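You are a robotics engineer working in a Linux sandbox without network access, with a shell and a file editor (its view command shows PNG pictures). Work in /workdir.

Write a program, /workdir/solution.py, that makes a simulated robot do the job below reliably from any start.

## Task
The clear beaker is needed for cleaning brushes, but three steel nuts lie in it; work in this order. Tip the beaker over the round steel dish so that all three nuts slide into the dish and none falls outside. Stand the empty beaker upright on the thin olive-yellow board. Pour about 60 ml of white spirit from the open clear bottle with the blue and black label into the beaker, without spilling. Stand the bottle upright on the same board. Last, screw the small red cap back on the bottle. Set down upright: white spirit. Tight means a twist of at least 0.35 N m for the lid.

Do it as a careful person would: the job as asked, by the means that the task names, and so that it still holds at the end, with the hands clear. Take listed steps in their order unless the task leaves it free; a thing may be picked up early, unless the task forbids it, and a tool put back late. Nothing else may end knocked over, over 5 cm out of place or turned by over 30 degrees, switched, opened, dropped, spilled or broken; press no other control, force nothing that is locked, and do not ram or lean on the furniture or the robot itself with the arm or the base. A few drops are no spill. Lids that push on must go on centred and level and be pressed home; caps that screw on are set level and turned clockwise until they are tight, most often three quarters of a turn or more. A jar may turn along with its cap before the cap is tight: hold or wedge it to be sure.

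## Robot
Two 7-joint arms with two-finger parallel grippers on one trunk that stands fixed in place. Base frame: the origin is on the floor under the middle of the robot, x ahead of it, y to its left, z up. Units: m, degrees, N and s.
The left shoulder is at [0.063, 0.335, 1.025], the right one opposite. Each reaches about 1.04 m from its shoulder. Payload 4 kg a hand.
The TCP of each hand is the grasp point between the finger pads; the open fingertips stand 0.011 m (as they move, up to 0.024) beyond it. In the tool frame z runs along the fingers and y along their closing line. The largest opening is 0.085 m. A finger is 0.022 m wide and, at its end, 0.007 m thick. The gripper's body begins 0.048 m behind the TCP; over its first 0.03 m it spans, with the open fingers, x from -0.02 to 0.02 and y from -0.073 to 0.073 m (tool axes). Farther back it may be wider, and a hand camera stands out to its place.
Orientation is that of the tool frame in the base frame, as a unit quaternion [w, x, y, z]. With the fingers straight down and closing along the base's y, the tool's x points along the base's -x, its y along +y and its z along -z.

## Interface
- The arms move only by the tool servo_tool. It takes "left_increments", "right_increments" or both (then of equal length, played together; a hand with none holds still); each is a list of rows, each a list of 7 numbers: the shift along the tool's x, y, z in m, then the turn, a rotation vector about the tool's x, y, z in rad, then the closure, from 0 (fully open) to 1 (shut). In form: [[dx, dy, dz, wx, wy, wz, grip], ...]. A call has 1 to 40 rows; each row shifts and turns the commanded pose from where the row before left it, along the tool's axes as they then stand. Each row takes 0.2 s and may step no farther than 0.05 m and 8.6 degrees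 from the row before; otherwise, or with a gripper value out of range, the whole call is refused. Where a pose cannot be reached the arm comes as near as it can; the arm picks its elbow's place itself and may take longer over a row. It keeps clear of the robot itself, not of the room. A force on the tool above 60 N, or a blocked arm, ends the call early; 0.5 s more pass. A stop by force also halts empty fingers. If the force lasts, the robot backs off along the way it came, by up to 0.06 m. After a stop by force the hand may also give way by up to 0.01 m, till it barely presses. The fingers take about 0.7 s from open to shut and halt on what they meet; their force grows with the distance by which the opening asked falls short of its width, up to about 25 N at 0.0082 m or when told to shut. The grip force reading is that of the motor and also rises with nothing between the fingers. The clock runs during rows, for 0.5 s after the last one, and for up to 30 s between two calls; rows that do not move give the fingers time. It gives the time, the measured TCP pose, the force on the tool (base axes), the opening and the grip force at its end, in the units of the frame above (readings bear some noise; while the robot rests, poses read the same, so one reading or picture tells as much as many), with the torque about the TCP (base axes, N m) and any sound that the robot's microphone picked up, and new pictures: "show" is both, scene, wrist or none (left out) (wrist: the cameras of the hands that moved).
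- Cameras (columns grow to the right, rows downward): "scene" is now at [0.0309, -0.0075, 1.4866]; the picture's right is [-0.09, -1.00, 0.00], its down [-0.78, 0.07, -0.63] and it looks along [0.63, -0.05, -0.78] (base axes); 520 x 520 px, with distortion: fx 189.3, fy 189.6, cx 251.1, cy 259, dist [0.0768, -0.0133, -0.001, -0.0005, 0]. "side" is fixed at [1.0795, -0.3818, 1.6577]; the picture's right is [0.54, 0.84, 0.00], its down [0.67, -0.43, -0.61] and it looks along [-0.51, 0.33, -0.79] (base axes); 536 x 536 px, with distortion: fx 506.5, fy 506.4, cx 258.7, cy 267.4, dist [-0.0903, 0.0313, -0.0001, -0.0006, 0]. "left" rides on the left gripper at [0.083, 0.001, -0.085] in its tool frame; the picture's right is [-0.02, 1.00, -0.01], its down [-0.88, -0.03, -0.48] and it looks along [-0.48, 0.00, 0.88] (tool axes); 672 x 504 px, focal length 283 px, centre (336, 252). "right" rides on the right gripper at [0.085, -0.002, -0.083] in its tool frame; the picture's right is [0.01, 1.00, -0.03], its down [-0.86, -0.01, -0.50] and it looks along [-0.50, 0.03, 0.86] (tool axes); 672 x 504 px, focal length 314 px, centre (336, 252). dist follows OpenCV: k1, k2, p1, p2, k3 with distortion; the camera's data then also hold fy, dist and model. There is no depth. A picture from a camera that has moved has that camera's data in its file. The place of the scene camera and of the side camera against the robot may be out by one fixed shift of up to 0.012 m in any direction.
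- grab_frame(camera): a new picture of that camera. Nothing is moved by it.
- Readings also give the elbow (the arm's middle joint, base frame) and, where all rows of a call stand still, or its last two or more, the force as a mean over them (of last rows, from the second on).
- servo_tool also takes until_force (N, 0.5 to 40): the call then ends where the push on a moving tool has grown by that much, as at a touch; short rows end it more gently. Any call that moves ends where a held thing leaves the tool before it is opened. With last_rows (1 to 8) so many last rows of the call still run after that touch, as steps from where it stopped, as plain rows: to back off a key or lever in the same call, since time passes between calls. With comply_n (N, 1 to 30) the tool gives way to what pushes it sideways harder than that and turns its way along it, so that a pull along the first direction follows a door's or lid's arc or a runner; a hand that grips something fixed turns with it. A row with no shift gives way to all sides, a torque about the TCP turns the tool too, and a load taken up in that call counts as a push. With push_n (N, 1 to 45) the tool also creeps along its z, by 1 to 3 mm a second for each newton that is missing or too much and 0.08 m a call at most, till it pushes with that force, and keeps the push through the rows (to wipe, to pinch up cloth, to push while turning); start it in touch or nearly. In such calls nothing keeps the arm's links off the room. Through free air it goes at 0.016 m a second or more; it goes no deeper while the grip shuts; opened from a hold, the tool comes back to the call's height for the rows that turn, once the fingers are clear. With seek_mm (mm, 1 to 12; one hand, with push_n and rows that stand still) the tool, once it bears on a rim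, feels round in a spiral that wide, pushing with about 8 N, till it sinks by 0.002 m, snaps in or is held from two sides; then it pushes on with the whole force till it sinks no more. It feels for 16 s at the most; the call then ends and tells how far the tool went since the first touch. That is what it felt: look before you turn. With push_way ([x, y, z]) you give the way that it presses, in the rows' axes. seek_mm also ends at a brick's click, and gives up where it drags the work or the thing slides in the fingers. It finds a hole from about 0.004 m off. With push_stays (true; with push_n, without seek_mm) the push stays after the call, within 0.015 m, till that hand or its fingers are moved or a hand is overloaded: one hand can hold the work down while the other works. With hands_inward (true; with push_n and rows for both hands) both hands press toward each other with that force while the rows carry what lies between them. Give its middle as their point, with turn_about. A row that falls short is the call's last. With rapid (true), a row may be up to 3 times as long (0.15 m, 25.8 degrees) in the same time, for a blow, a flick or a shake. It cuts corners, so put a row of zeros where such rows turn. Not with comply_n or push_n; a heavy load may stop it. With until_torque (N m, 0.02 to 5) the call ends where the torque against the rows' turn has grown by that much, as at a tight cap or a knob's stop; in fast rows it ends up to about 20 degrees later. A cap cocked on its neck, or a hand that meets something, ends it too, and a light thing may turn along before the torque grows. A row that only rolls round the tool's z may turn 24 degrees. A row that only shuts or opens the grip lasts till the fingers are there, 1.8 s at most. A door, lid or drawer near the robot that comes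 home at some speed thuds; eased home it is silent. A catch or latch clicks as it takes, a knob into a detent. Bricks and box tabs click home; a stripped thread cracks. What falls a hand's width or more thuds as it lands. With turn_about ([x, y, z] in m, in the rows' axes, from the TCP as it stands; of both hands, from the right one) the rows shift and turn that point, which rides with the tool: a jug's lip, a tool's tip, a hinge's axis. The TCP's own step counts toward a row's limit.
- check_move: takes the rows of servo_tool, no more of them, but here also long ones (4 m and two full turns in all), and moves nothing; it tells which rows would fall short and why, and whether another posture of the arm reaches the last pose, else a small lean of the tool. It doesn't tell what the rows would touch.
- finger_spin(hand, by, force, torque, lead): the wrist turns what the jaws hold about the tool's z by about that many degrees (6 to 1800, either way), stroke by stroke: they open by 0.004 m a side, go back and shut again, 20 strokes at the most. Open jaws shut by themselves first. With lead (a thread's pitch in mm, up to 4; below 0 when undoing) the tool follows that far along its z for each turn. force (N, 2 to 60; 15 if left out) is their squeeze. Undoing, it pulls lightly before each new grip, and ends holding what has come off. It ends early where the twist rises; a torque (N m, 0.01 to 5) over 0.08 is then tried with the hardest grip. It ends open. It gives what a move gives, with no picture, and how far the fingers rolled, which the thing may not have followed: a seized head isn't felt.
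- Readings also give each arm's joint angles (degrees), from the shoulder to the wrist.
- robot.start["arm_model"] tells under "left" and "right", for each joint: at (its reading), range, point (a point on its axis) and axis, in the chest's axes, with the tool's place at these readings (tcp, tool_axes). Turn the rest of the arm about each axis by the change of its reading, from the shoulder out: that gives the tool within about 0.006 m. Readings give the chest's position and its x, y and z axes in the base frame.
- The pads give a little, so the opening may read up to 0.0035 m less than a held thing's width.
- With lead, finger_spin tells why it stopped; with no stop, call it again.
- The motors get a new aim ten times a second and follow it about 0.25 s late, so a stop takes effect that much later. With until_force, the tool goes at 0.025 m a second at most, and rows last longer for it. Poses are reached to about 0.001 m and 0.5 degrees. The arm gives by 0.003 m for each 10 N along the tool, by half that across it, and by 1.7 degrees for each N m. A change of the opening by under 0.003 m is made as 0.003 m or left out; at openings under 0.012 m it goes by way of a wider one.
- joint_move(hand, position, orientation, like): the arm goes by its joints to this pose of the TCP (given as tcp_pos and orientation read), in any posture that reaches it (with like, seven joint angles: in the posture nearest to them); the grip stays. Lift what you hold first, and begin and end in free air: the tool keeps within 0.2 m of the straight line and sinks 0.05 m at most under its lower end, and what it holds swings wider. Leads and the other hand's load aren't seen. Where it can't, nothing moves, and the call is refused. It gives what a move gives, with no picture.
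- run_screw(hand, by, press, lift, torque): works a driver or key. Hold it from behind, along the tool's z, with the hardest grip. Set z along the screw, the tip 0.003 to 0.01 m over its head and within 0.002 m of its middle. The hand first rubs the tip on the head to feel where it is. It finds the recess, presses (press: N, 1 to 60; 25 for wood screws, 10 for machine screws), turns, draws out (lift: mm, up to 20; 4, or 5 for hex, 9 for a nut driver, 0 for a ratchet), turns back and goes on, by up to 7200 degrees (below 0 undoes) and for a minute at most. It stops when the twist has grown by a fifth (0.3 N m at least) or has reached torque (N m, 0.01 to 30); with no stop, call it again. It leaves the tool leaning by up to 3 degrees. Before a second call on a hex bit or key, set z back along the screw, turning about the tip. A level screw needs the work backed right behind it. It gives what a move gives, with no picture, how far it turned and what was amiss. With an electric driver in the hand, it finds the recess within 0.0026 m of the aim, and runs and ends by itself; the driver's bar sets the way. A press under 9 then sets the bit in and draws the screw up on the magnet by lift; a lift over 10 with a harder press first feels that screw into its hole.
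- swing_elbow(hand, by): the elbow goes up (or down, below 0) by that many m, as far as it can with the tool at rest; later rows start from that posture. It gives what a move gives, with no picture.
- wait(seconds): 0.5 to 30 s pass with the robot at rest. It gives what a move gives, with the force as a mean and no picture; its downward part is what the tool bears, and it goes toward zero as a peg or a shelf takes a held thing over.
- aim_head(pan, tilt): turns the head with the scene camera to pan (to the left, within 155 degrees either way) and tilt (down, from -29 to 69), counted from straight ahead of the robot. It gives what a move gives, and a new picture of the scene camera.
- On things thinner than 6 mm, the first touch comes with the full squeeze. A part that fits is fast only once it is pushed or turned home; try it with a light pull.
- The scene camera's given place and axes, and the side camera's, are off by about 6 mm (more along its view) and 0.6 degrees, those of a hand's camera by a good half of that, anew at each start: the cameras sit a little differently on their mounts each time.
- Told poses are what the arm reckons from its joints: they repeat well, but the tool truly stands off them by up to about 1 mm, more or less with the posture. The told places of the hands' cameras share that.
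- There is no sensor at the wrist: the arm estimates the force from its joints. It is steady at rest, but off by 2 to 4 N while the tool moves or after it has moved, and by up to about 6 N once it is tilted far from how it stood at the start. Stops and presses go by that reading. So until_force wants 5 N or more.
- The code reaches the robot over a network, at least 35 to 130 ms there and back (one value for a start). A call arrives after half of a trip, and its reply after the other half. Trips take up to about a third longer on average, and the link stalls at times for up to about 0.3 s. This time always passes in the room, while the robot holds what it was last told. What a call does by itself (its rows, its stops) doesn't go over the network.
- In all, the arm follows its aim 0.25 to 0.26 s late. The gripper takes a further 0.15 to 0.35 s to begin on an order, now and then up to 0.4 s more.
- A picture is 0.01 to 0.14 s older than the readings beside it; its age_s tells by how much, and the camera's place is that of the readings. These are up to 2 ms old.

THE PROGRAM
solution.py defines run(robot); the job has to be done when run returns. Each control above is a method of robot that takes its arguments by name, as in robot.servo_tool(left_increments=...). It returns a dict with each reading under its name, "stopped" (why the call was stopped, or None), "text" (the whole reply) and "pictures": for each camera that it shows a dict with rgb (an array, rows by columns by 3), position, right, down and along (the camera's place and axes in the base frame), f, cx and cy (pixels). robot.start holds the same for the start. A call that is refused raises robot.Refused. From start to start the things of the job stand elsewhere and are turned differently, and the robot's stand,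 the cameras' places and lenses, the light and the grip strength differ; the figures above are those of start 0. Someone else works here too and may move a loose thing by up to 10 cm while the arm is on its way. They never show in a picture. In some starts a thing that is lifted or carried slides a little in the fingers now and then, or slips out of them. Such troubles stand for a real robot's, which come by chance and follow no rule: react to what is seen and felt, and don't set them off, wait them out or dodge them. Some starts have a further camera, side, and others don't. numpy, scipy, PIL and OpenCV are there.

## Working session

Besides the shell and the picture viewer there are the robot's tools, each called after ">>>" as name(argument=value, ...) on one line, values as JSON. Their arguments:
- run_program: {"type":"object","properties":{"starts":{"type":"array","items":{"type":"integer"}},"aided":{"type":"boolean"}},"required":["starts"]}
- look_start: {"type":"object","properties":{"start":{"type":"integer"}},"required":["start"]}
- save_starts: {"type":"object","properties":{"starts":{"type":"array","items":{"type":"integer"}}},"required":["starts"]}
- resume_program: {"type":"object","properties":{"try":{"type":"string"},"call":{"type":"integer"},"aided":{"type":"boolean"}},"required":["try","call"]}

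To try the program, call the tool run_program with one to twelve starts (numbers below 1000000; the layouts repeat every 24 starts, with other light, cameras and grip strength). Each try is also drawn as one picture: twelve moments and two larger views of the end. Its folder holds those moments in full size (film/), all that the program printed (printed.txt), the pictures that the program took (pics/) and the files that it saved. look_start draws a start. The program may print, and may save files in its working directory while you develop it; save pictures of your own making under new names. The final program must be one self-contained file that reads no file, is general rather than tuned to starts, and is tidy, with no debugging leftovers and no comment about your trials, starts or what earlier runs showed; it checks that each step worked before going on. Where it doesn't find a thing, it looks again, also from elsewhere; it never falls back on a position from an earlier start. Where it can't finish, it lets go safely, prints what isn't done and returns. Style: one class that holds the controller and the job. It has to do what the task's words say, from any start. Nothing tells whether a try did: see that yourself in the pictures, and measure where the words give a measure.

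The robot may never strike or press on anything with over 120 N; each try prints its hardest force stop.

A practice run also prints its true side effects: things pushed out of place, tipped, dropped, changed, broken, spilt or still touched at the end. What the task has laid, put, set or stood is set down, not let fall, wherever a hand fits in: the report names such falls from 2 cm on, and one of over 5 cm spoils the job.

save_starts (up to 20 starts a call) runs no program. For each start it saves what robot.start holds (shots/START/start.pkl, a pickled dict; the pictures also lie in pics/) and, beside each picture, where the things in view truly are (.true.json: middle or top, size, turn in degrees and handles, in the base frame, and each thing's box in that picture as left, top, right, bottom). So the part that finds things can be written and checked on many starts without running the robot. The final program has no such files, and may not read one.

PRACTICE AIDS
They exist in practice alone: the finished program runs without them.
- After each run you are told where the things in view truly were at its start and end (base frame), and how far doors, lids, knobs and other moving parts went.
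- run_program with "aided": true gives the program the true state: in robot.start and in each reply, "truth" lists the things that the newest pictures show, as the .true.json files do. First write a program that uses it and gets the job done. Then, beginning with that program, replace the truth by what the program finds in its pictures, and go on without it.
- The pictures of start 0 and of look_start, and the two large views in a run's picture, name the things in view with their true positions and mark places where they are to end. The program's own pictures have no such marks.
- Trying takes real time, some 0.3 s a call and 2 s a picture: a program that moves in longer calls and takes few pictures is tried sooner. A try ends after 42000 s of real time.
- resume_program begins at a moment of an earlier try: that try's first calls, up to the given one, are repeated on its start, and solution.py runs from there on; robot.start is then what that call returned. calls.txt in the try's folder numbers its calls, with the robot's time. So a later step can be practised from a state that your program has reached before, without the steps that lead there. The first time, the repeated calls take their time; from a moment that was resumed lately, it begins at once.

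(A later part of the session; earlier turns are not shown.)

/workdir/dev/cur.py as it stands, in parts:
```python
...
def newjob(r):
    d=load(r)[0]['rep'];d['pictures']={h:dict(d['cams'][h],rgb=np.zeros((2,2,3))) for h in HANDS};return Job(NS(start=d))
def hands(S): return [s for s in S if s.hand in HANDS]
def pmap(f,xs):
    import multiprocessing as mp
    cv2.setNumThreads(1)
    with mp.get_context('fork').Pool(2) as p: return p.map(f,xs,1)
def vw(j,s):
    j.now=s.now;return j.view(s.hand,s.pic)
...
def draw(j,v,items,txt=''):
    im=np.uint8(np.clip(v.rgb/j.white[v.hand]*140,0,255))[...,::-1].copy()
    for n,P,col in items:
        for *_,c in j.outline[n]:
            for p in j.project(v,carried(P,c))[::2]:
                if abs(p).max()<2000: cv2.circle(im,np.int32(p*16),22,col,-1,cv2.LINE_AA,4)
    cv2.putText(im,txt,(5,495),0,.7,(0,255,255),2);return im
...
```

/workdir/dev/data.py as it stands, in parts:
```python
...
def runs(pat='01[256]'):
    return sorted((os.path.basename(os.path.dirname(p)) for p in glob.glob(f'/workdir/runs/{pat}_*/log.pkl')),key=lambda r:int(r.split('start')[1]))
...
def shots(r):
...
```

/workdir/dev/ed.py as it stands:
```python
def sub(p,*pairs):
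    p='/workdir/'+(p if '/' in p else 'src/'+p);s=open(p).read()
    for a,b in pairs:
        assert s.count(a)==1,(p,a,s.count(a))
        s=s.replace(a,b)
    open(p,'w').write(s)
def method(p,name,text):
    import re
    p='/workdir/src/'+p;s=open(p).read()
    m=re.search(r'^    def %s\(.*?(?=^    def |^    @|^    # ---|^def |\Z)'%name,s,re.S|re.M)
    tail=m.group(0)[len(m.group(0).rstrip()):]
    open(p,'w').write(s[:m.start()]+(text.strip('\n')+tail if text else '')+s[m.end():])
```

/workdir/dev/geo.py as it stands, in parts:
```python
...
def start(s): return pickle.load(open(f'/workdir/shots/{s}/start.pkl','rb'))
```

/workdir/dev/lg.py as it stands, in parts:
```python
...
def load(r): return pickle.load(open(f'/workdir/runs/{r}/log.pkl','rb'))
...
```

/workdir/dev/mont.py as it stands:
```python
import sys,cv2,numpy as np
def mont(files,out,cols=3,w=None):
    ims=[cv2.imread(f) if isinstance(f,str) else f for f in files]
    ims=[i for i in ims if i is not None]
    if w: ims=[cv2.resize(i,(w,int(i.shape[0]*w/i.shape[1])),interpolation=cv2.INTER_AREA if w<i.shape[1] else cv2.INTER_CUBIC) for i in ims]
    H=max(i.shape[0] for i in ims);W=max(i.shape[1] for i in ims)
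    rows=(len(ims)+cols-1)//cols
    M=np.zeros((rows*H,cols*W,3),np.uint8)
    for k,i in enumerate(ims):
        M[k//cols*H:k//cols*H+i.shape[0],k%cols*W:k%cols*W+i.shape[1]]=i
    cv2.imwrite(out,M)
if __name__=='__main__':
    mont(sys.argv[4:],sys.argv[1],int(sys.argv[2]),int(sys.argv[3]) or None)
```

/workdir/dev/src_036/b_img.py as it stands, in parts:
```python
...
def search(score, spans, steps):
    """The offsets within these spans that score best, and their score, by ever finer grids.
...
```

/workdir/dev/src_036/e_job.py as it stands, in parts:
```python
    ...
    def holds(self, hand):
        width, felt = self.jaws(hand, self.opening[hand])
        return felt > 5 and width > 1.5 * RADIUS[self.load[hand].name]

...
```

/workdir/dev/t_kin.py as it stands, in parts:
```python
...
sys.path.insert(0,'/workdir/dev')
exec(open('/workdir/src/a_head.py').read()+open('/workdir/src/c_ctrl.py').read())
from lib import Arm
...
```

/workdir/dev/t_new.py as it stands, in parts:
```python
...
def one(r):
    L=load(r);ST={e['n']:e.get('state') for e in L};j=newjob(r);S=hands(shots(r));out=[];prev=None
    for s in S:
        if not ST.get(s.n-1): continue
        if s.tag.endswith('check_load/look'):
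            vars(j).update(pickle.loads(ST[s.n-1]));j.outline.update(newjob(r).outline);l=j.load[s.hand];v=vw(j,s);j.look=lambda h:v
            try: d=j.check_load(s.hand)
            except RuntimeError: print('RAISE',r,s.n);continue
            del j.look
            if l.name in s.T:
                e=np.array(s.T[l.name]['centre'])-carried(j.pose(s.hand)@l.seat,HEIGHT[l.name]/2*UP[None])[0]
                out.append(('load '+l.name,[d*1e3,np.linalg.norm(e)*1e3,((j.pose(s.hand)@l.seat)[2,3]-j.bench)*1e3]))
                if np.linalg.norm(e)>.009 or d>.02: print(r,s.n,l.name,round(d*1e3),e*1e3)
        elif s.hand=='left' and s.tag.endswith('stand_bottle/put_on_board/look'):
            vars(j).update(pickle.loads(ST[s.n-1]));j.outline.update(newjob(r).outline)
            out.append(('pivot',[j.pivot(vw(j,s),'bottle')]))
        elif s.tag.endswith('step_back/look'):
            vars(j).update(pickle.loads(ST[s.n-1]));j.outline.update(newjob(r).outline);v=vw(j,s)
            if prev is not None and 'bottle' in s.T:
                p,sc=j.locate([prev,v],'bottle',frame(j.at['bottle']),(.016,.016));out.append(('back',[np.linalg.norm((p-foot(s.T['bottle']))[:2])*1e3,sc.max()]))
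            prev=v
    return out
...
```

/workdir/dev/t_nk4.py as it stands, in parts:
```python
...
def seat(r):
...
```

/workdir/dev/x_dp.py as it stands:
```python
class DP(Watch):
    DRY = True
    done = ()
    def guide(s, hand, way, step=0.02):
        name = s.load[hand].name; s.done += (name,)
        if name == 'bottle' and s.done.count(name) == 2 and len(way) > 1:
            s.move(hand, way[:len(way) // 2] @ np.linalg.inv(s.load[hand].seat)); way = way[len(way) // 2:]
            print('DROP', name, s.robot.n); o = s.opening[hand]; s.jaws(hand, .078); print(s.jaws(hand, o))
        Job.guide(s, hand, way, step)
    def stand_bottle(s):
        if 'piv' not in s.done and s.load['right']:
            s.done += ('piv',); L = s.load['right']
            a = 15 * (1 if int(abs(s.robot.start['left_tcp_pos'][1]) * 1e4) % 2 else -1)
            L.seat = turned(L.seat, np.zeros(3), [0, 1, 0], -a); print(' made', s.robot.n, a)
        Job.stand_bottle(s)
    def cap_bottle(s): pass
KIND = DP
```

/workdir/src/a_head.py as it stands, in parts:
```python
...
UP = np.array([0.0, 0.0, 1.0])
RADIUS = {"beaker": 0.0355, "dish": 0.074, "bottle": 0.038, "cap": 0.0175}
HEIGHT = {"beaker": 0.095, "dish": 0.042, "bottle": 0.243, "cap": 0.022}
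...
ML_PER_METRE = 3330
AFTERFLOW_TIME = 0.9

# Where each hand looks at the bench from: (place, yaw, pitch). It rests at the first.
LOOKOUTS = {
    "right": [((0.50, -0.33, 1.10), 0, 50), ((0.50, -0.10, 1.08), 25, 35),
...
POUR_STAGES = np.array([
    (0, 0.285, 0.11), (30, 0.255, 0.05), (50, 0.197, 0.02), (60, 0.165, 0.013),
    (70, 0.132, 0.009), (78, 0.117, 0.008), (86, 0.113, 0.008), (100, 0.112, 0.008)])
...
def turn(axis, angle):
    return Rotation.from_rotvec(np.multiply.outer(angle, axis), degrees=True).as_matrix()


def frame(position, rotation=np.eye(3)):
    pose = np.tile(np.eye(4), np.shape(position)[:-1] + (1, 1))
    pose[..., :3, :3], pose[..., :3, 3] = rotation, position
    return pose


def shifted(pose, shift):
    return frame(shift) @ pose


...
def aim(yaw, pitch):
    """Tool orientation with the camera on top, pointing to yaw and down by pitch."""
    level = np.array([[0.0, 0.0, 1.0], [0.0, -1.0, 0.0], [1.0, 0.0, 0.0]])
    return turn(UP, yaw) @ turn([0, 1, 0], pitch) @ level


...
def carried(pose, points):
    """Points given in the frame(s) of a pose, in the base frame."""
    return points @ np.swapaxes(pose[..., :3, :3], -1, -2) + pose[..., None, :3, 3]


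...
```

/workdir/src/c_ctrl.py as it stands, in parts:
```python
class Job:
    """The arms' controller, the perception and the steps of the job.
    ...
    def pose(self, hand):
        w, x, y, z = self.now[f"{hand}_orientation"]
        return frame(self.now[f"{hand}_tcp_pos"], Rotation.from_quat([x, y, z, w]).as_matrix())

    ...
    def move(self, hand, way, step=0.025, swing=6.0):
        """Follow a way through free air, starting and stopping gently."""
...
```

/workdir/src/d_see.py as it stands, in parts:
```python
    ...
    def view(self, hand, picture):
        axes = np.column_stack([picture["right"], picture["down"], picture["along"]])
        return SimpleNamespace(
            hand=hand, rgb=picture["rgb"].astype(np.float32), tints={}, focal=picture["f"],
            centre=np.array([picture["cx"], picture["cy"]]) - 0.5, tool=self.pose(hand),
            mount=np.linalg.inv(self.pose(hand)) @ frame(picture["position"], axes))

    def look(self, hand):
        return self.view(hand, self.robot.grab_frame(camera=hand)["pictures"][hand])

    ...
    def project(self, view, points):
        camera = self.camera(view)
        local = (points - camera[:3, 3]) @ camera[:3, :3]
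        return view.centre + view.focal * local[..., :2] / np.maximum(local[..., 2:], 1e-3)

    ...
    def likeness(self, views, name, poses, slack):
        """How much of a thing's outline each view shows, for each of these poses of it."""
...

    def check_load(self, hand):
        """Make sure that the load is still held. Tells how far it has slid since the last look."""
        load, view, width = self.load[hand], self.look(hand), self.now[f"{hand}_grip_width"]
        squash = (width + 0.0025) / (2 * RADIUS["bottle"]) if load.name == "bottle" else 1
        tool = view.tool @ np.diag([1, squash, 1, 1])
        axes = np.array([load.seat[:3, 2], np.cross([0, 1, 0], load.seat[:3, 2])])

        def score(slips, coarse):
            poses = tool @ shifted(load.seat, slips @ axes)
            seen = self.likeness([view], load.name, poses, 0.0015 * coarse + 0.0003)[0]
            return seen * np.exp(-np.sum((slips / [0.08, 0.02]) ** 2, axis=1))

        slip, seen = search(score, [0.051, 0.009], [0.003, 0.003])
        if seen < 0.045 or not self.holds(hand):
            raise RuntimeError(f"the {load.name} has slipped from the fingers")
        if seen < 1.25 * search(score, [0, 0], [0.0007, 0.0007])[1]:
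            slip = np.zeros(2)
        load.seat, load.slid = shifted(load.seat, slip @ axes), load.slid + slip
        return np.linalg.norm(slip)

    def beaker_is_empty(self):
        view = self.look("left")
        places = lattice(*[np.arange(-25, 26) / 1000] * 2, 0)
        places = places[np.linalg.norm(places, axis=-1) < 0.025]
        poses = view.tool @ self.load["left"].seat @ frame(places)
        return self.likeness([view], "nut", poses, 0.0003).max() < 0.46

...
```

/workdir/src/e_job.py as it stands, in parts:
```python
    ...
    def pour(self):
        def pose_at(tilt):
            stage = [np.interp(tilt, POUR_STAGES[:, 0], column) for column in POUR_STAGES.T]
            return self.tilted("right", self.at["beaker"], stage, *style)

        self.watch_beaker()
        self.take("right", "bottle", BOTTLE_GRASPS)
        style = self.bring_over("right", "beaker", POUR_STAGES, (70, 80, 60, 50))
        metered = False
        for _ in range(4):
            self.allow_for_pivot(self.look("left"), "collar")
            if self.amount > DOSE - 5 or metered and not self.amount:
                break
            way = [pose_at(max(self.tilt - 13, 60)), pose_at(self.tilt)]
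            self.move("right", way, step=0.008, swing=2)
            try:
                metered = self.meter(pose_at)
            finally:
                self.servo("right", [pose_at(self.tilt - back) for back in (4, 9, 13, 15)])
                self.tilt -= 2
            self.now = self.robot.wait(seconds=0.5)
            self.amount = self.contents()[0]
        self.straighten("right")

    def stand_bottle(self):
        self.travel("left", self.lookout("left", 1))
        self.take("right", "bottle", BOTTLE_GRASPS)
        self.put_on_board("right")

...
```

```bash
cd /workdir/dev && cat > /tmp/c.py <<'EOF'
import sys;sys.path.insert(0,'/workdir/dev')
from cur import *
np.set_printoptions(precision=2,suppress=True,linewidth=200)
A=[]
for r in ('038_start215','038_start225'):
    L=load(r);ST={e['n']:e.get('state') for e in L};j=newjob(r)
    S=[s for s in hands(shots(r)) if s.tag.endswith('pour/look')]
    for k,s in enumerate(S):
        vars(j).update(pickle.loads(ST[s.n-1]));v=vw(j,s);P=j.pose('right')@j.load['right'].seat
        def poses(o): return j.pose('right')@frame(np.outer(o[:,1],[0,1,0]),turn([0,1,0],o[:,0]))@j.load['right'].seat@frame(np.outer(o[:,2],UP))
        def score(o,c): return j.likeness([v],'collar',poses(o),.002*c+.0003)[0]-20*np.abs(o[:,2])
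        o,sc=search(score,[24,.012,0],[2,.004,.004])
        o2,sc2=search(lambda o,c:score(o,c)+20*np.abs(o[:,2]),[24,.012,.012],[2,.004,.004])
        t=s.T.get('bottle');e=np.array(t['centre'])-carried(P,HEIGHT['bottle']/2*UP[None])[0]
        print(r[9:],s.n,o*[1,1e3,1e3],round(sc,2),o2*[1,1e3,1e3],round(sc2,2),'err own',e@P[:3,:3]*1e3,'tilt',t['tilt'],round(np.degrees(np.arccos(P[2,2]))),s.now['right_grip_width'])
        if k in(0,2,4): A.append(draw(j,v,[('collar',P,(0,255,0))],f'{r[9:]} {s.n}'))
mont(A,'/tmp/a.png',3)
EOF
python3 /tmp/c.py
```

```text
215 106 [ 0.17 -1.66  0.  ] 0.51 [-0.53  0.9  -3.37] 0.52 err own [ 1.13  0.23 -0.68] tilt 60 60 0.0665
215 113 [-0.14 -2.12  0.  ] 0.18 [-3.2   9.41 -9.57] 0.15 err own [ 1.52  0.28 -1.09] tilt 53 53 0.0665
215 130 [ 0.37 -1.67  0.  ] 0.5 [ 0.61 -2.81  1.45] 0.5 err own [ 1.22  0.45 -0.34] tilt 60 60 0.0665
215 137 [-11.95  -9.09   0.  ] 0.0 [ 24.42 -10.46 -15.5 ] 0.03 err own [ 1.12  1.17 -0.69] tilt 51 51 0.0665
215 154 [ 0.39 -1.39  0.  ] 0.49 [ 0.37 -1.25 -0.24] 0.49 err own [ 1.31 -0.02 -0.77] tilt 60 60 0.0665
215 161 [ -6.65 -19.16   0.  ] 0.0 [ -9.52 -10.16 -11.63] 0.0 err own [ 0.68  0.24 -0.78] tilt 49 49 0.0665
215 178 [ 2.   -3.76  0.07] 0.54 [ 1.85 -3.02 -0.75] 0.54 err own [ 0.97  1.41 -2.15] tilt 59 60 0.066
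215 185 [-16.17 -15.5    0.  ] 0.0 [-16.19   0.32 -16.99] 0.0 err own [-0.96  0.26 -5.52] tilt 46 47 0.066
215 203 [ 5.88 -2.41  0.45] 0.44 [ 6.65 -6.53  6.24] 0.47 err own [-2.44 -0.5  -1.67] tilt 58 60 0.066
215 210 [-27.75   2.87   0.  ] 0.0 [-15.56  -8.18 -13.51] 0.0 err own [-1.72  0.65 -5.3 ] tilt 44 45 0.066
215 228 [ 5.62 -0.88  0.88] 0.41 [ 6.08 -4.39  6.12] 0.47 err own [-6.85 -0.49  2.64] tilt 59 60 0.066
215 235 [-22.76 -17.3    0.  ] 0.0 [-21.12  -6.55 -16.53] 0.0 err own [-5.9  -0.46  1.57] tilt 44 43 0.066
225 110 [4.14 2.28 0.  ] 0.25 [ 6.2  -1.6   4.47] 0.27 err own [-3.95 -0.71  0.29] tilt 59 60 0.0665
225 117 [-20.39 -15.21   0.  ] 0.01 [-12.77 -17.95  12.2 ] 0.01 err own [-3.54  0.11 -1.63] tilt 53 53 0.0665
225 135 [4.43 6.53 0.  ] 0.22 [6.55 2.24 4.44] 0.23 err own [-10.28   2.11   4.86] tilt 59 60 0.0675
225 142 [-21.31 -19.34   0.  ] 0.01 [-23.2 -16.4   0. ] 0.01 err own [-9.84  1.97  5.66] tilt 52 51 0.0665
225 159 [3.24 3.24 0.  ] 0.24 [-0.42  9.24 -5.55] 0.23 err own [-8.64  1.48  1.42] tilt 60 60 0.0668
225 166 [-24.78  -2.27   0.  ] 0.0 [-28.36 -16.29  15.5 ] 0.01 err own [-9.28  1.98  1.46] tilt 49 49 0.0668
225 184 [0.91 3.57 0.  ] 0.22 [-0.97  6.14 -2.47] 0.22 err own [-3.89  0.52  0.89] tilt 59 60 0.0668
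225 191 [-26.03 -17.57   0.  ] 0.0 [-28.48 -20.96 -20.96] 0.0 err own [-3.5   0.68  1.85] tilt 47 47 0.0665
225 208 [0.47 3.06 0.  ] 0.22 [1.21 1.92 1.05] 0.22 err own [-3.53  0.16  1.05] tilt 60 60 0.0675
225 215 [-26.94 -15.64   0.  ] 0.0 [-28.48 -20.96 -20.96] 0.0 err own [-4.24  1.    1.31] tilt 45 45 0.0675
225 232 [0.84 3.45 0.  ] 0.24 [-0.48  5.24 -1.71] 0.24 err own [-3.64  0.48  1.42] tilt 60 60 0.0668
225 239 [-26.52  -3.44   0.  ] 0.0 [-28.48 -20.96 -20.96] 0.0 err own [-3.95  0.48  1.5 ] tilt 43 43 0.0665
```

View /tmp/a.png

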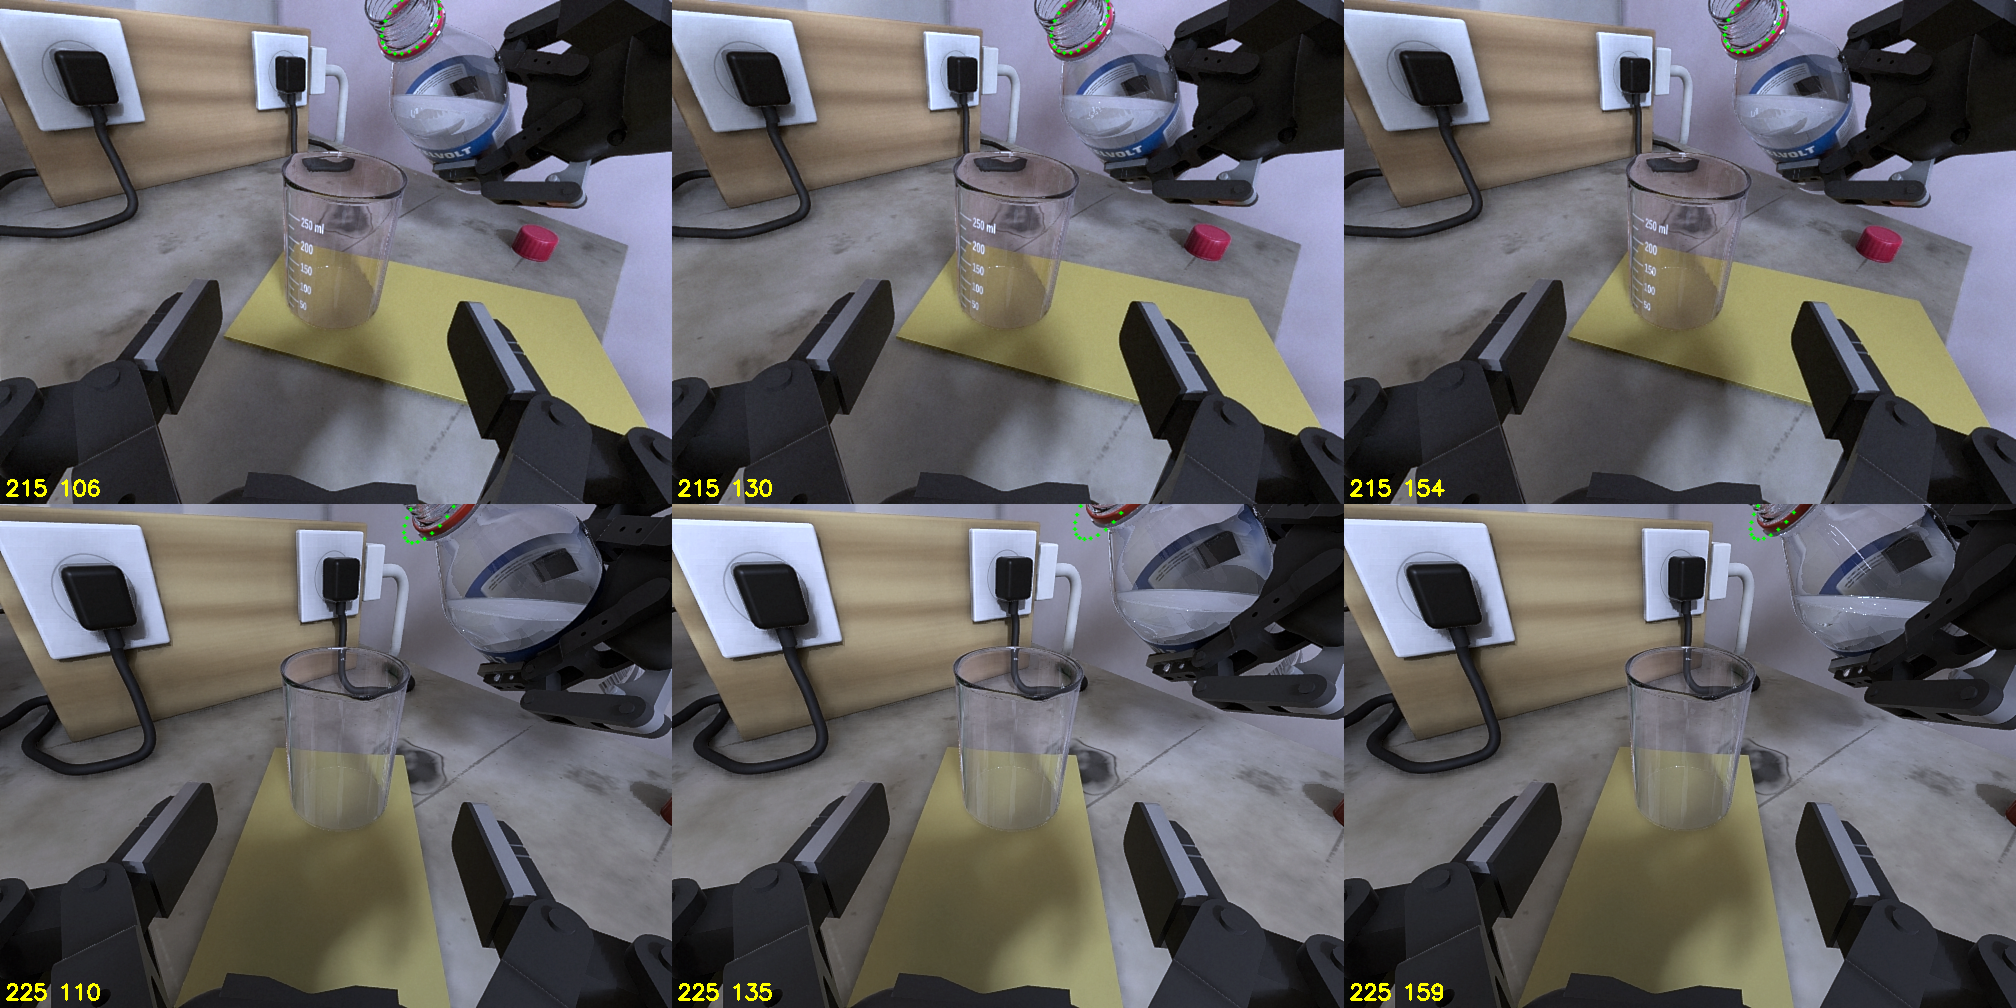

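```bash
cd /workdir/dev && cat > /tmp/c2.py <<'EOF'
import sys;sys.path.insert(0,'/workdir/dev')
from cur import *
R=[]
for f in glob.glob('/workdir/shots/*/start.pkl'):
    st=pickle.load(open(f,'rb'));j=Job(NS(start=st));v=j.first_views[0]
    c=frame(np.array([-.1,0,.075]),aim(0,5))@v.mount;ray=c[:3,:3]@[0,-v.centre[1]/v.focal,1]
    R.append((round(float(c[2,3]-c[0,3]*ray[2]/ray[0]),3),round(v.focal),f.split('/')[-2]))
R.sort();print(len(R),R[:8],R[len(R)//2],R[-1],[x for x in R if x[2] in('215','225')])
r='038_start309';L=load(r);ST={e['n']:e.get('state') for e in L};j=newjob(r);A=[]
for e in L[58:96]:
    if 'right_grip_width' in e['rep']: print(e['n'],e['tag'][-30:],e['rep']['right_tcp_pos'],e['rep']['right_grip_width'],e['rep']['right_grip_force'],e['rep']['right_ft_force'])
for s in hands(shots(r)):
    if s.n in(58,65,74,77):
        vars(j).update(pickle.loads(ST[s.n]));v=vw(j,s);l=j.load['right'];t=s.T.get('bottle');print(s.n,t and (t['centre'],t['tilt']))
        A.append(draw(j,v,[('bottle',j.pose('right')@l.seat,(0,255,0))] if l else [],f'{s.n}'))
mont(A,'/tmp/a.png',3,560)
EOF
python3 /tmp/c2.py
```

```text
100 [(0.164, 327, '225'), (0.164, 339, '230'), (0.165, 338, '250'), (0.165, 344, '307'), (0.167, 347, '218'), (0.167, 348, '247'), (0.169, 331, '21'), (0.17, 330, '202')] (0.188, 285, '210') (0.214, 283, '241') [(0.164, 327, '225'), (0.171, 309, '215')]
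59 take/approach/move/servo/servo [0.7506, -0.3573, 0.8504] 0.0853 0.0 [-1.5, -0.6, -1.5]
61 take/approach/move/servo/servo [0.8206, -0.3595, 0.8507] 0.0853 0.1 [-0.2, -0.8, -1.5]
62 se_on/squeeze/jaws/servo/servo [0.8198, -0.3595, 0.8524] 0.0676 14.9 [-2.0, 0.2, 1.1]
63 se_on/squeeze/jaws/servo/servo [0.8199, -0.3595, 0.8523] 0.0684 13.1 [-1.1, 0.3, 1.9]
64 t/guide/guide/move/servo/servo [0.8196, -0.3598, 0.898] 0.0679 13.0 [-1.5, -0.2, -5.7]
66 t/guide/guide/move/servo/servo [0.818, -0.36, 0.9203] 0.0679 13.2 [0.3, -0.6, -5.0]
68 r/carry/guide/move/servo/servo [0.8133, -0.3459, 0.9194] 0.0679 13.5 [-2.0, -0.1, -5.9]
69 r/carry/guide/jaws/servo/servo [0.8135, -0.3459, 0.9198] 0.0789 0.0 [-1.5, 0.7, -2.5]
70 r/carry/guide/jaws/servo/servo [0.8135, -0.346, 0.9203] 0.0789 0.2 [-1.5, 0.7, -2.4]
71 r/carry/guide/jaws/servo/servo [0.8137, -0.3456, 0.9208] 0.0745 28.6 [-0.5, 1.7, 0.6]
72 r/carry/guide/jaws/servo/servo [0.8137, -0.3456, 0.9208] 0.0745 28.7 [-0.6, 1.8, 0.3]
73 y/guide/guide/move/servo/servo [0.8016, -0.311, 0.928] 0.0699 21.7 [-2.8, -4.6, 8.8]
75 y/guide/guide/move/servo/servo [0.7995, -0.3027, 0.9227] 0.0725 28.4 [-4.3, 2.6, 36.0]
76 y/guide/guide/move/servo/servo [0.7747, -0.2491, 0.9044] 0.0795 28.8 [-2.4, -8.0, 18.9]
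78 y/guide/guide/move/servo/servo [0.7784, -0.2442, 0.9009] 0.0803 28.4 [-3.1, -3.5, 5.5]
79 tempt/recover/jaws/servo/servo [0.7784, -0.2438, 0.9007] 0.0803 28.8 [-3.9, -3.0, 5.5]
80 tempt/recover/jaws/servo/servo [0.7784, -0.2438, 0.9007] 0.0803 28.5 [-3.6, -3.1, 5.6]
81 over/withdraw/jaws/servo/servo [0.7784, -0.2437, 0.9007] 0.0803 29.3 [-3.7, -3.2, 5.6]
82 over/withdraw/jaws/servo/servo [0.7784, -0.2437, 0.9007] 0.0803 29.1 [-3.9, -3.1, 5.6]
83 over/withdraw/move/servo/servo [0.7786, -0.2437, 0.9008] 0.0803 28.9 [-3.5, -3.5, 5.6]
84 y/guide/guide/move/servo/servo [0.7985, -0.2915, 0.9012] 0.0783 28.9 [-2.6, -1.4, 29.9]
86 y/guide/guide/move/servo/servo [0.8021, -0.2932, 0.8959] 0.0731 24.2 [-0.1, -0.7, 2.0]
87 tempt/recover/jaws/servo/servo [0.8024, -0.2934, 0.8964] 0.0725 21.9 [-0.6, -0.1, 4.0]
88 tempt/recover/jaws/servo/servo [0.8029, -0.2935, 0.8975] 0.0725 23.8 [0.3, -0.5, 2.2]
89 y/guide/guide/move/servo/servo [0.81, -0.3265, 0.8769] 0.0676 10.8 [-0.9, -4.5, 10.1]
91 y/guide/guide/move/servo/servo [0.8077, -0.3265, 0.8668] 0.0676 10.9 [0.5, -4.2, 11.5]
92 y/guide/guide/move/servo/servo [0.8128, -0.3533, 0.8297] 0.0673 11.0 [-0.5, 3.4, 10.8]
94 y/guide/guide/move/servo/servo [0.8147, -0.3563, 0.8104] 0.0667 9.0 [-0.9, 0.2, 0.0]
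95 tempt/recover/jaws/servo/servo [0.8147, -0.3563, 0.8104] 0.0667 9.0 [-1.0, 0.1, -1.7]
58 ([0.821, -0.359, 0.873], 0)
65 ([0.82, -0.36, 0.898], 0)
74 ([0.805, -0.317, 0.876], 14)
77 ([0.779, -0.265, 0.866], 39)
```

View /tmp/a.png

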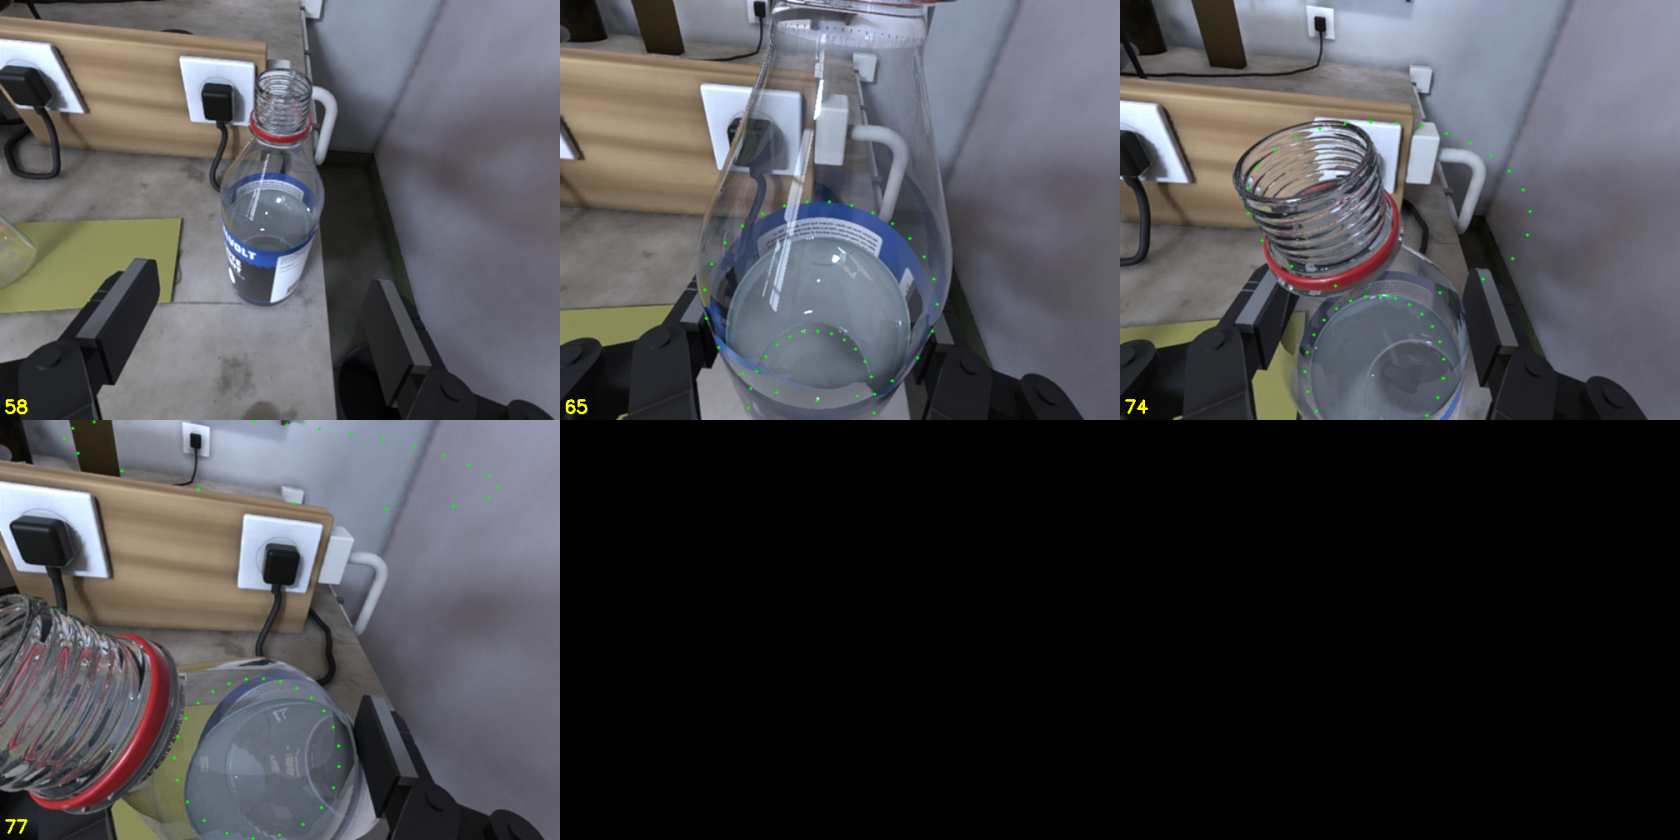

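```bash
cd /workdir/dev && cat > /tmp/gf.py <<'EOF'
import sys;sys.path.insert(0,'/workdir/dev')
from cur import *
import collections
np.set_printoptions(precision=1,suppress=True,linewidth=200)
D=collections.defaultdict(list)
for r in runs('02[67]')+runs('03[158]'):
    L=load(r)
    for a,e in zip(L,L[1:]):
        if e['tag'].endswith('check_load/look') and 'state' in e and 'clock' in a['rep']:
            h=e['kw']['camera'];st=pickle.loads(a['state']);l=st['load'][h];l2=pickle.loads(e['state'])['load'][h]
            up=(st['goal'][h]@l.seat)[2,2]>.95;F=a['rep'][h+'_ft_force'];d=(l2.slid-l.slid)*1e3 if l2 else np.zeros(2)
            if r=='038_start309' and e['n']>70: continue
            if abs(np.ravel(d)[0])>14 and np.ravel(d)[0]>0 or np.ravel(d)[0]<-35: print(r,e['n'],l.name,d,F,e['tag'][-60:-22])
            else: D[l.name,up].append(F)
for k,v in D.items(): print(k,len(v),np.min(v,0),np.max(v,0))
r='038_start302';L=load(r);ST={e['n']:e.get('state') for e in L};j=newjob(r);A=[]
for s in hands(shots(r)):
    if s.n in(70,79,104,117,133,141):
        vars(j).update(pickle.loads(ST[s.n]));v=vw(j,s);l=j.load['right'];t=s.T.get('bottle');print(s.n,t and (t['centre'],t['tilt']))
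        A.append(draw(j,v,[('bottle',j.pose('right')@l.seat if l else frame(j.at['bottle']),(0,255,0))],f'{s.n}'))
mont(A,'/tmp/a.png',3,560)
EOF
python3 /tmp/gf.py
```

```text
026_start102 23 beaker [-36.9  -0.9] [-1.5, 0.6, -1.0] empt/empty_beaker/take/lift/guide/chec
026_start105 26 beaker [-39.4   1. ] [-0.9, 2.0, 0.6] pty_beaker/bring_over/carry/guide/chec
038_start210 80 bottle [-45.8  -5.7] [0.5, 0.5, -0.7] pour/bring_over/carry/guide/guide/chec
038_start211 77 bottle [-46.1  -0.7] [-0.8, -5.5, 4.7] pour/bring_over/carry/guide/guide/chec
038_start212 74 bottle [-48.2  -2.6] [2.1, 0.8, 3.6] pour/bring_over/carry/guide/guide/chec
038_start215 74 bottle [-48.5  -7.8] [6.2, -2.2, 4.2] pour/bring_over/carry/guide/guide/chec
038_start220 90 bottle [-48.1  -2.9] [0.8, -4.0, 1.1] pour/bring_over/carry/guide/guide/chec
038_start225 77 bottle [-49.9  -3.3] [4.3, -1.5, 0.9] pour/bring_over/carry/guide/guide/chec
031_start258 23 beaker [-39.9   1.6] [-0.3, -1.0, -0.7] empt/empty_beaker/take/lift/guide/chec
('beaker', np.True_) 450 [-5.8 -4.1 -6.6] [6.7 6.3 4.9]
('beaker', np.False_) 45 [-4.9 -2.4 -4. ] [5.2 3.9 1.2]
('bottle', np.True_) 321 [-4.8 -5.2 -9.7] [4.7 4.4 5.3]
('bottle', np.False_) 57 [-5.2 -4.  -8.3] [ 4.2  4.1 -1. ]
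('cap', np.True_) 74 [-2.3 -3.2 -3.3] [2.6 2.  2.8]
70 ([0.765, -0.286, 0.935], 0)
79 ([0.726, -0.281, 0.892], 10)
104 ([0.781, -0.294, 0.889], 0)
117 ([0.664, -0.266, 0.925], 1)
133 ([0.663, -0.267, 0.932], 1)
141 ([0.657, -0.188, 1.058], 6)
```

View /tmp/a.png

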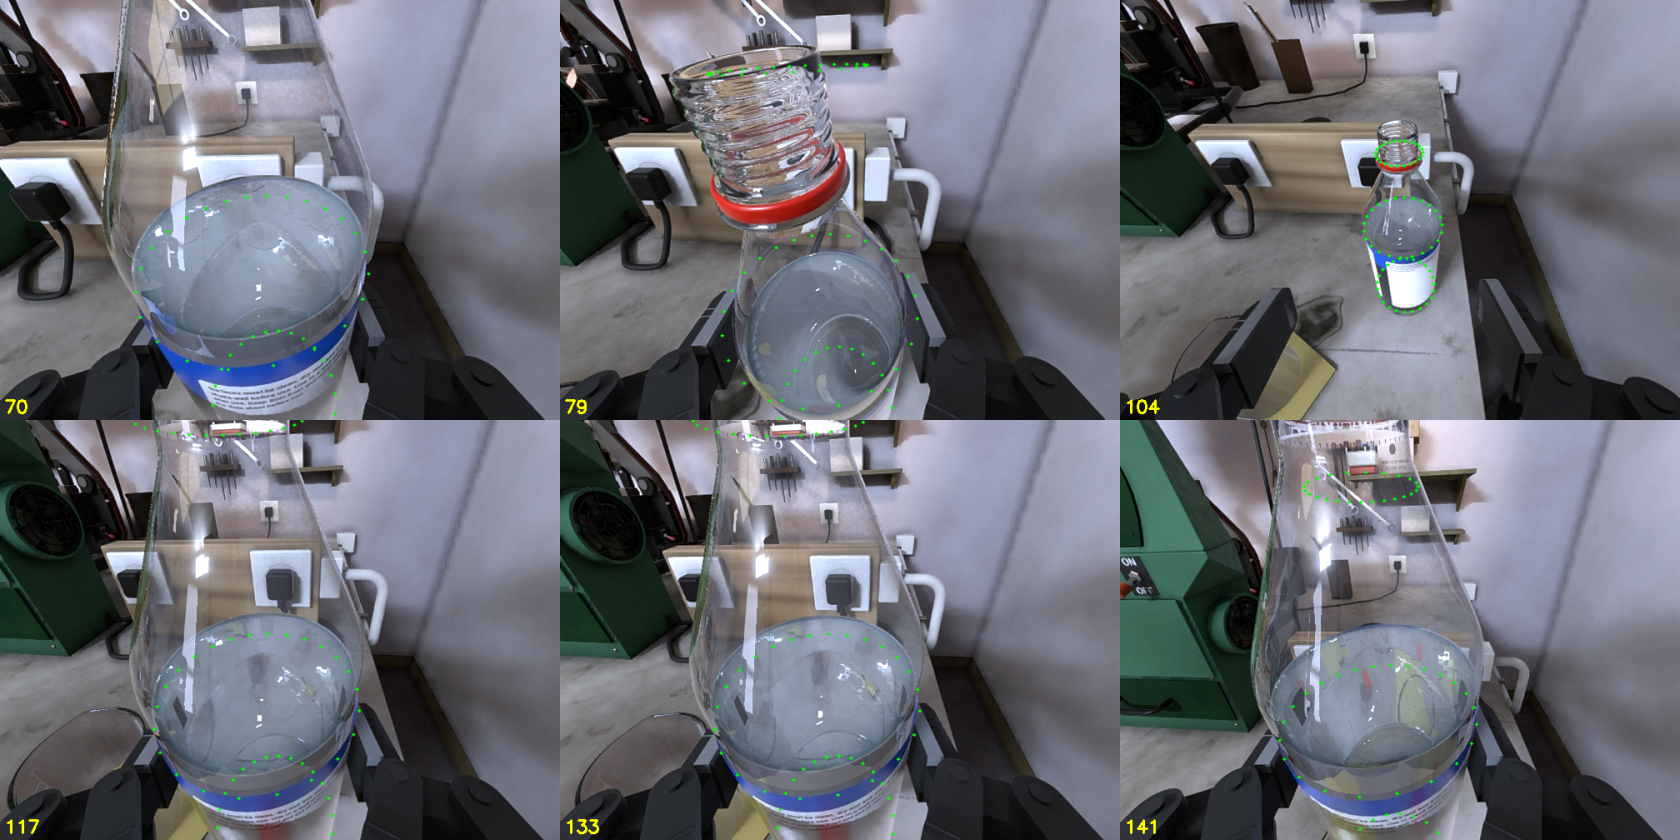

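```bash
cd /workdir/dev && cat > t_lean.py <<'EOF'
from cur import *
import collections
np.set_printoptions(precision=2,suppress=True,linewidth=200)
def fit(j,view,load,width,lean,sig,up):
    squash=(width+.0025)/.076 if load.name=='bottle' else 1
    tool=view.tool@np.diag([1,squash,1,1]);axes=np.array([load.seat[:3,2],np.cross([0,1,0],load.seat[:3,2])])
    def score(o,c):
        poses=tool@frame(np.zeros((len(o),3)),turn(axes[1],o[:,2]))@shifted(load.seat,o[:,:2]@axes)
        seen=j.likeness([view],load.name,poses,.0015*c+.0003)[0]
        return seen*np.exp(-np.sum((o/[.08,.02,sig])**2,axis=1))*(o[:,0]<up)
    o,s=search(score,[.051,.009,lean],[.003,.003,4 if lean else 1e-6])
    if s<1.25*search(score,[0,0,0],[.0007,.0007,1 if lean else 1e-6])[1]: o=o*0
    return o,s,shifted(load.seat,o[:2]@axes)
V=[(0,30,1),(12,30,.015),(12,50,.015)]
def one(r):
    L=load(r);ST={e['n']:e.get('state') for e in L};j=newjob(r);O=j.outline;out=[]
    for s in hands(shots(r)):
        if s.tag.endswith('check_load/look') and ST.get(s.n-1):
            if r=='038_start309' and s.n>74: continue
            vars(j).update(pickle.loads(ST[s.n-1]));j.outline.update(O);l=j.load[s.hand];v=vw(j,s)
            if l.name not in s.T: continue
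            F=[fit(j,v,l,s.now[s.hand+'_grip_width'],*x) for x in V]
            E=[np.linalg.norm(np.array(s.T[l.name]['centre'])-carried(j.pose(s.hand)@f[2],HEIGHT[l.name]/2*UP[None])[0])*1e3 for f in F]
            out.append((l.name,E))
            if max(E)>17 or l.name=='bottle' and abs(F[1][0][0])>.03: print(r,s.n,l.name,np.array(E),[(f[0]*[1e3,1e3,1],round(float(f[1]),2)) for f in F[:2]])
    return out
if __name__=='__main__':
    D=collections.defaultdict(list)
    for k,row in sum(pmap(one,runs('02[67]')+runs('03[158]')),[]): D[k].append(row)
    for k,a in D.items(): print(k,len(a),*np.percentile(a,[50,90,99,100],axis=0))
EOF
time python3 t_lean.py
```

```text
038_start211 77 bottle [3.07 1.14 1.14] [(array([-46.13,  -0.67,  -0.  ]), 0.1), (array([-47.1 ,  -3.57,   1.67]), 0.13)]
038_start215 74 bottle [3.73 1.75 1.75] [(array([-48.37,  -7.61,  -0.  ]), 0.15), (array([-47.1 ,  -5.97,   0.6 ]), 0.16)]
038_start225 77 bottle [2.17 3.39 3.39] [(array([-49.85,  -3.26,   0.  ]), 0.19), (array([-50.25,  -4.5 ,  -0.73]), 0.2)]
038_start302 79 bottle [ 4.93 13.04 13.07] [(array([-40.5 ,  -3.35,  -0.  ]), 0.05), (array([-48.9 ,   5.99,   4.  ]), 0.1)]
038_start302 82 bottle [ 4.97 12.15 12.15] [(array([-15.85,  -2.67,  -0.  ]), 0.07), (array([-31.38,  -3.56,   5.76]), 0.15)]
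beaker 498 [2.1  2.07 2.07] [3.61 3.51 3.5 ] [4.84 4.7  4.7 ] [7.21 7.21 7.21]
bottle 385 [1.82 1.8  1.81] [5.31 5.96 5.77] [15.69 15.09 15.09] [85.8  16.25 16.25]
cap 74 [1.19 1.19 1.19] [2.43 2.43 2.43] [4.7 4.7 4.7] [4.86 4.86 4.86]
real	1m25.440s
user	2m44.370s
sys	0m3.200s
```

```bash
cd /workdir/dev && sed -i 's/^V=.*/V=[(12,50,1),(16,50,1),(12,50,.015)]/; s/for f in F\[:2\]\])$/for f in F[:2]],flush=True)/' t_lean.py && python3 t_lean.py
```

```text
038_start210 80 bottle [2.3 2.3 2.3] [(array([-45.55,  -5.6 ,   1.  ]), 0.17), (array([-45.55,  -5.6 ,   1.  ]), 0.17)]
038_start211 77 bottle [1.14 1.14 1.14] [(array([-47.1 ,  -3.57,   1.67]), 0.13), (array([-47.1 ,  -3.57,   1.67]), 0.13)]
038_start212 74 bottle [2.64 2.64 2.67] [(array([-48.19,  -2.54,   0.  ]), 0.15), (array([-48.19,  -2.54,   0.  ]), 0.15)]
038_start215 74 bottle [1.75 1.75 1.75] [(array([-47.1 ,  -5.97,   0.6 ]), 0.16), (array([-47.1 ,  -5.97,   0.6 ]), 0.16)]
038_start220 90 bottle [1.79 1.79 1.79] [(array([-48.15,  -2.86,   0.4 ]), 0.22), (array([-48.15,  -2.86,   0.4 ]), 0.22)]
038_start225 77 bottle [3.39 3.39 3.39] [(array([-50.25,  -4.5 ,  -0.73]), 0.2), (array([-50.25,  -4.5 ,  -0.73]), 0.2)]
038_start302 79 bottle [13.07 13.07 13.07] [(array([-48.97,   6.  ,   4.  ]), 0.1), (array([-48.97,   6.  ,   4.  ]), 0.1)]
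038_start302 82 bottle [12.15 12.15 12.15] [(array([-31.38,  -3.56,   5.76]), 0.15), (array([-31.38,  -3.56,   5.76]), 0.15)]
038_start309 74 bottle [93.09  8.7  14.41] [(array([41.94, -4.35,  2.8 ]), 0.08), (array([-53.83,   6.01,  18.63]), 0.08)]
beaker 498 [2.07 2.07 2.07] [3.5 3.5 3.5] [4.7 4.7 4.7] [7.21 7.21 7.21]
bottle 385 [1.81 1.81 1.81] [5.77 5.77 5.77] [15.69 15.09 15.09] [93.09 16.25 16.25]
cap 74 [1.19 1.19 1.19] [2.43 2.43 2.43] [4.7 4.7 4.7] [4.86 4.86 4.86]
```

```bash
cd /workdir/dev && cat > /tmp/e.py <<'EOF'
import sys;sys.path.insert(0,'/workdir/dev')
from ed import *
method('d_see.py','check_load','''
    def check_load(self, hand):
        """Make sure that the load is still held. Tells how far it has slid since the last look.

        It slides down rather than up or outward, and leans sideways if it drags on the bench.
        """
        load, view, width = self.load[hand], self.look(hand), self.now[f"{hand}_grip_width"]
        squash = (width + 0.0025) / (2 * RADIUS["bottle"]) if load.name == "bottle" else 1
        tool = view.tool @ np.diag([1, squash, 1, 1])
        axes = np.array([load.seat[:3, 2], np.cross([0, 1, 0], load.seat[:3, 2])])

        def score(slips, coarse):
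            leans = frame(np.zeros_like(slips), turn(axes[1], slips[:, 2]))
            poses = tool @ leans @ shifted(load.seat, slips[:, :2] @ axes)
            seen = self.likeness([view], load.name, poses, 0.0015 * coarse + 0.0003)[0]
            rarity = np.maximum(slips / [0.04, 0.02, 50], -slips / [0.08, 0.02, 50])
            return seen * np.exp(-np.sum(rarity**2, axis=1))

        slip, seen = search(score, [0.051, 0.009, 16], [0.003, 0.003, 4])
        if seen < 0.045 or not self.holds(hand):
            raise RuntimeError(f"the {load.name} has slipped from the fingers")
        if seen < 1.25 * search(score, [0, 0, 0], [0.0007, 0.0007, 1])[1]:
            return 0.0
        load.seat, load.slid = shifted(load.seat, slip[:2] @ axes), load.slid + slip[:2]
        return np.linalg.norm(slip[:2])
''')
sub('e_job.py',('''            stage = [np.interp(tilt, POUR_STAGES[:, 0], column) for column in POUR_STAGES.T]
''','''            stage = [np.interp(max(tilt, PAUSE_TILT), POUR_STAGES[:, 0], column)
                     for column in POUR_STAGES.T]
'''),('''        metered = False
''','''        self.move("right", [pose_at(PAUSE_TILT)], step=0.008, swing=2)
        metered = False
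'''),('''            way = [pose_at(max(self.tilt - 13, 60)), pose_at(self.tilt)]
            self.move("right", way, step=0.008, swing=2)
''','''            self.move("right", [pose_at(self.tilt - 13), pose_at(self.tilt)], step=0.008, swing=2)
'''))
sub('a_head.py',('''AFTERFLOW_TIME = 0.9
''','''AFTERFLOW_TIME = 0.9
# At this tilt nothing runs from the bottle, yet its collar is in the left camera's view.
PAUSE_TILT = 65
'''))
EOF
python3 /tmp/e.py
cat > /tmp/p.py <<'EOF'
import sys;sys.path.insert(0,'/workdir/dev')
from cur import *
np.set_printoptions(precision=1,suppress=True,linewidth=200)
A=[]
for r in runs('038'):
    L=load(r);ST={e['n']:e.get('state') for e in L};j=newjob(r)
    S=[s for s in hands(shots(r)) if 'stand_bottle' in s.tag]
    print(r[9:],[(s.n,s.hand[0],s.T['bottle']['tilt']) for s in S[:9] if 'bottle' in s.T])
    for s in S:
        if s.hand=='left' and s.tag.endswith('put_on_board/look'):
            vars(j).update(pickle.loads(ST[s.n]));v=vw(j,s);P=j.pose('right')@j.load['right'].seat
            im=draw(j,v,[('bottle',P,(0,255,0))]);q=j.project(v,carried(P,.12*UP[None]))[0]
            im=cv2.resize(cv2.getRectSubPix(im,(240,300),tuple(map(float,q))),None,fx=1.6,fy=1.6);cv2.putText(im,r[9:],(3,20),0,.7,(0,255,255),2);A.append(im);break
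mont(A,'/tmp/a.png',5)
EOF
python3 /tmp/p.py
```

```text
210 [(128, 'r', 6), (131, 'r', 15), (132, 'l', 15), (134, 'r', 2), (141, 'r', 0)]
211 [(122, 'r', 15), (124, 'l', 15), (126, 'r', 7), (133, 'r', 0), (153, 'r', 0), (155, 'r', 0), (160, 'r', 0), (162, 'r', 0), (163, 'l', 0)]
212 [(116, 'r', 6), (119, 'r', 15), (121, 'l', 15), (123, 'r', 8), (130, 'r', 0)]
215 []
220 [(133, 'r', 19), (134, 'l', 19), (136, 'r', 0), (142, 'r', 0)]
225 []
302 [(138, 'r', 1), (141, 'r', 6), (143, 'r', 12), (145, 'r', 16), (147, 'r', 16), (148, 'l', 16), (150, 'r', 0), (157, 'r', 0)]
309 []
```

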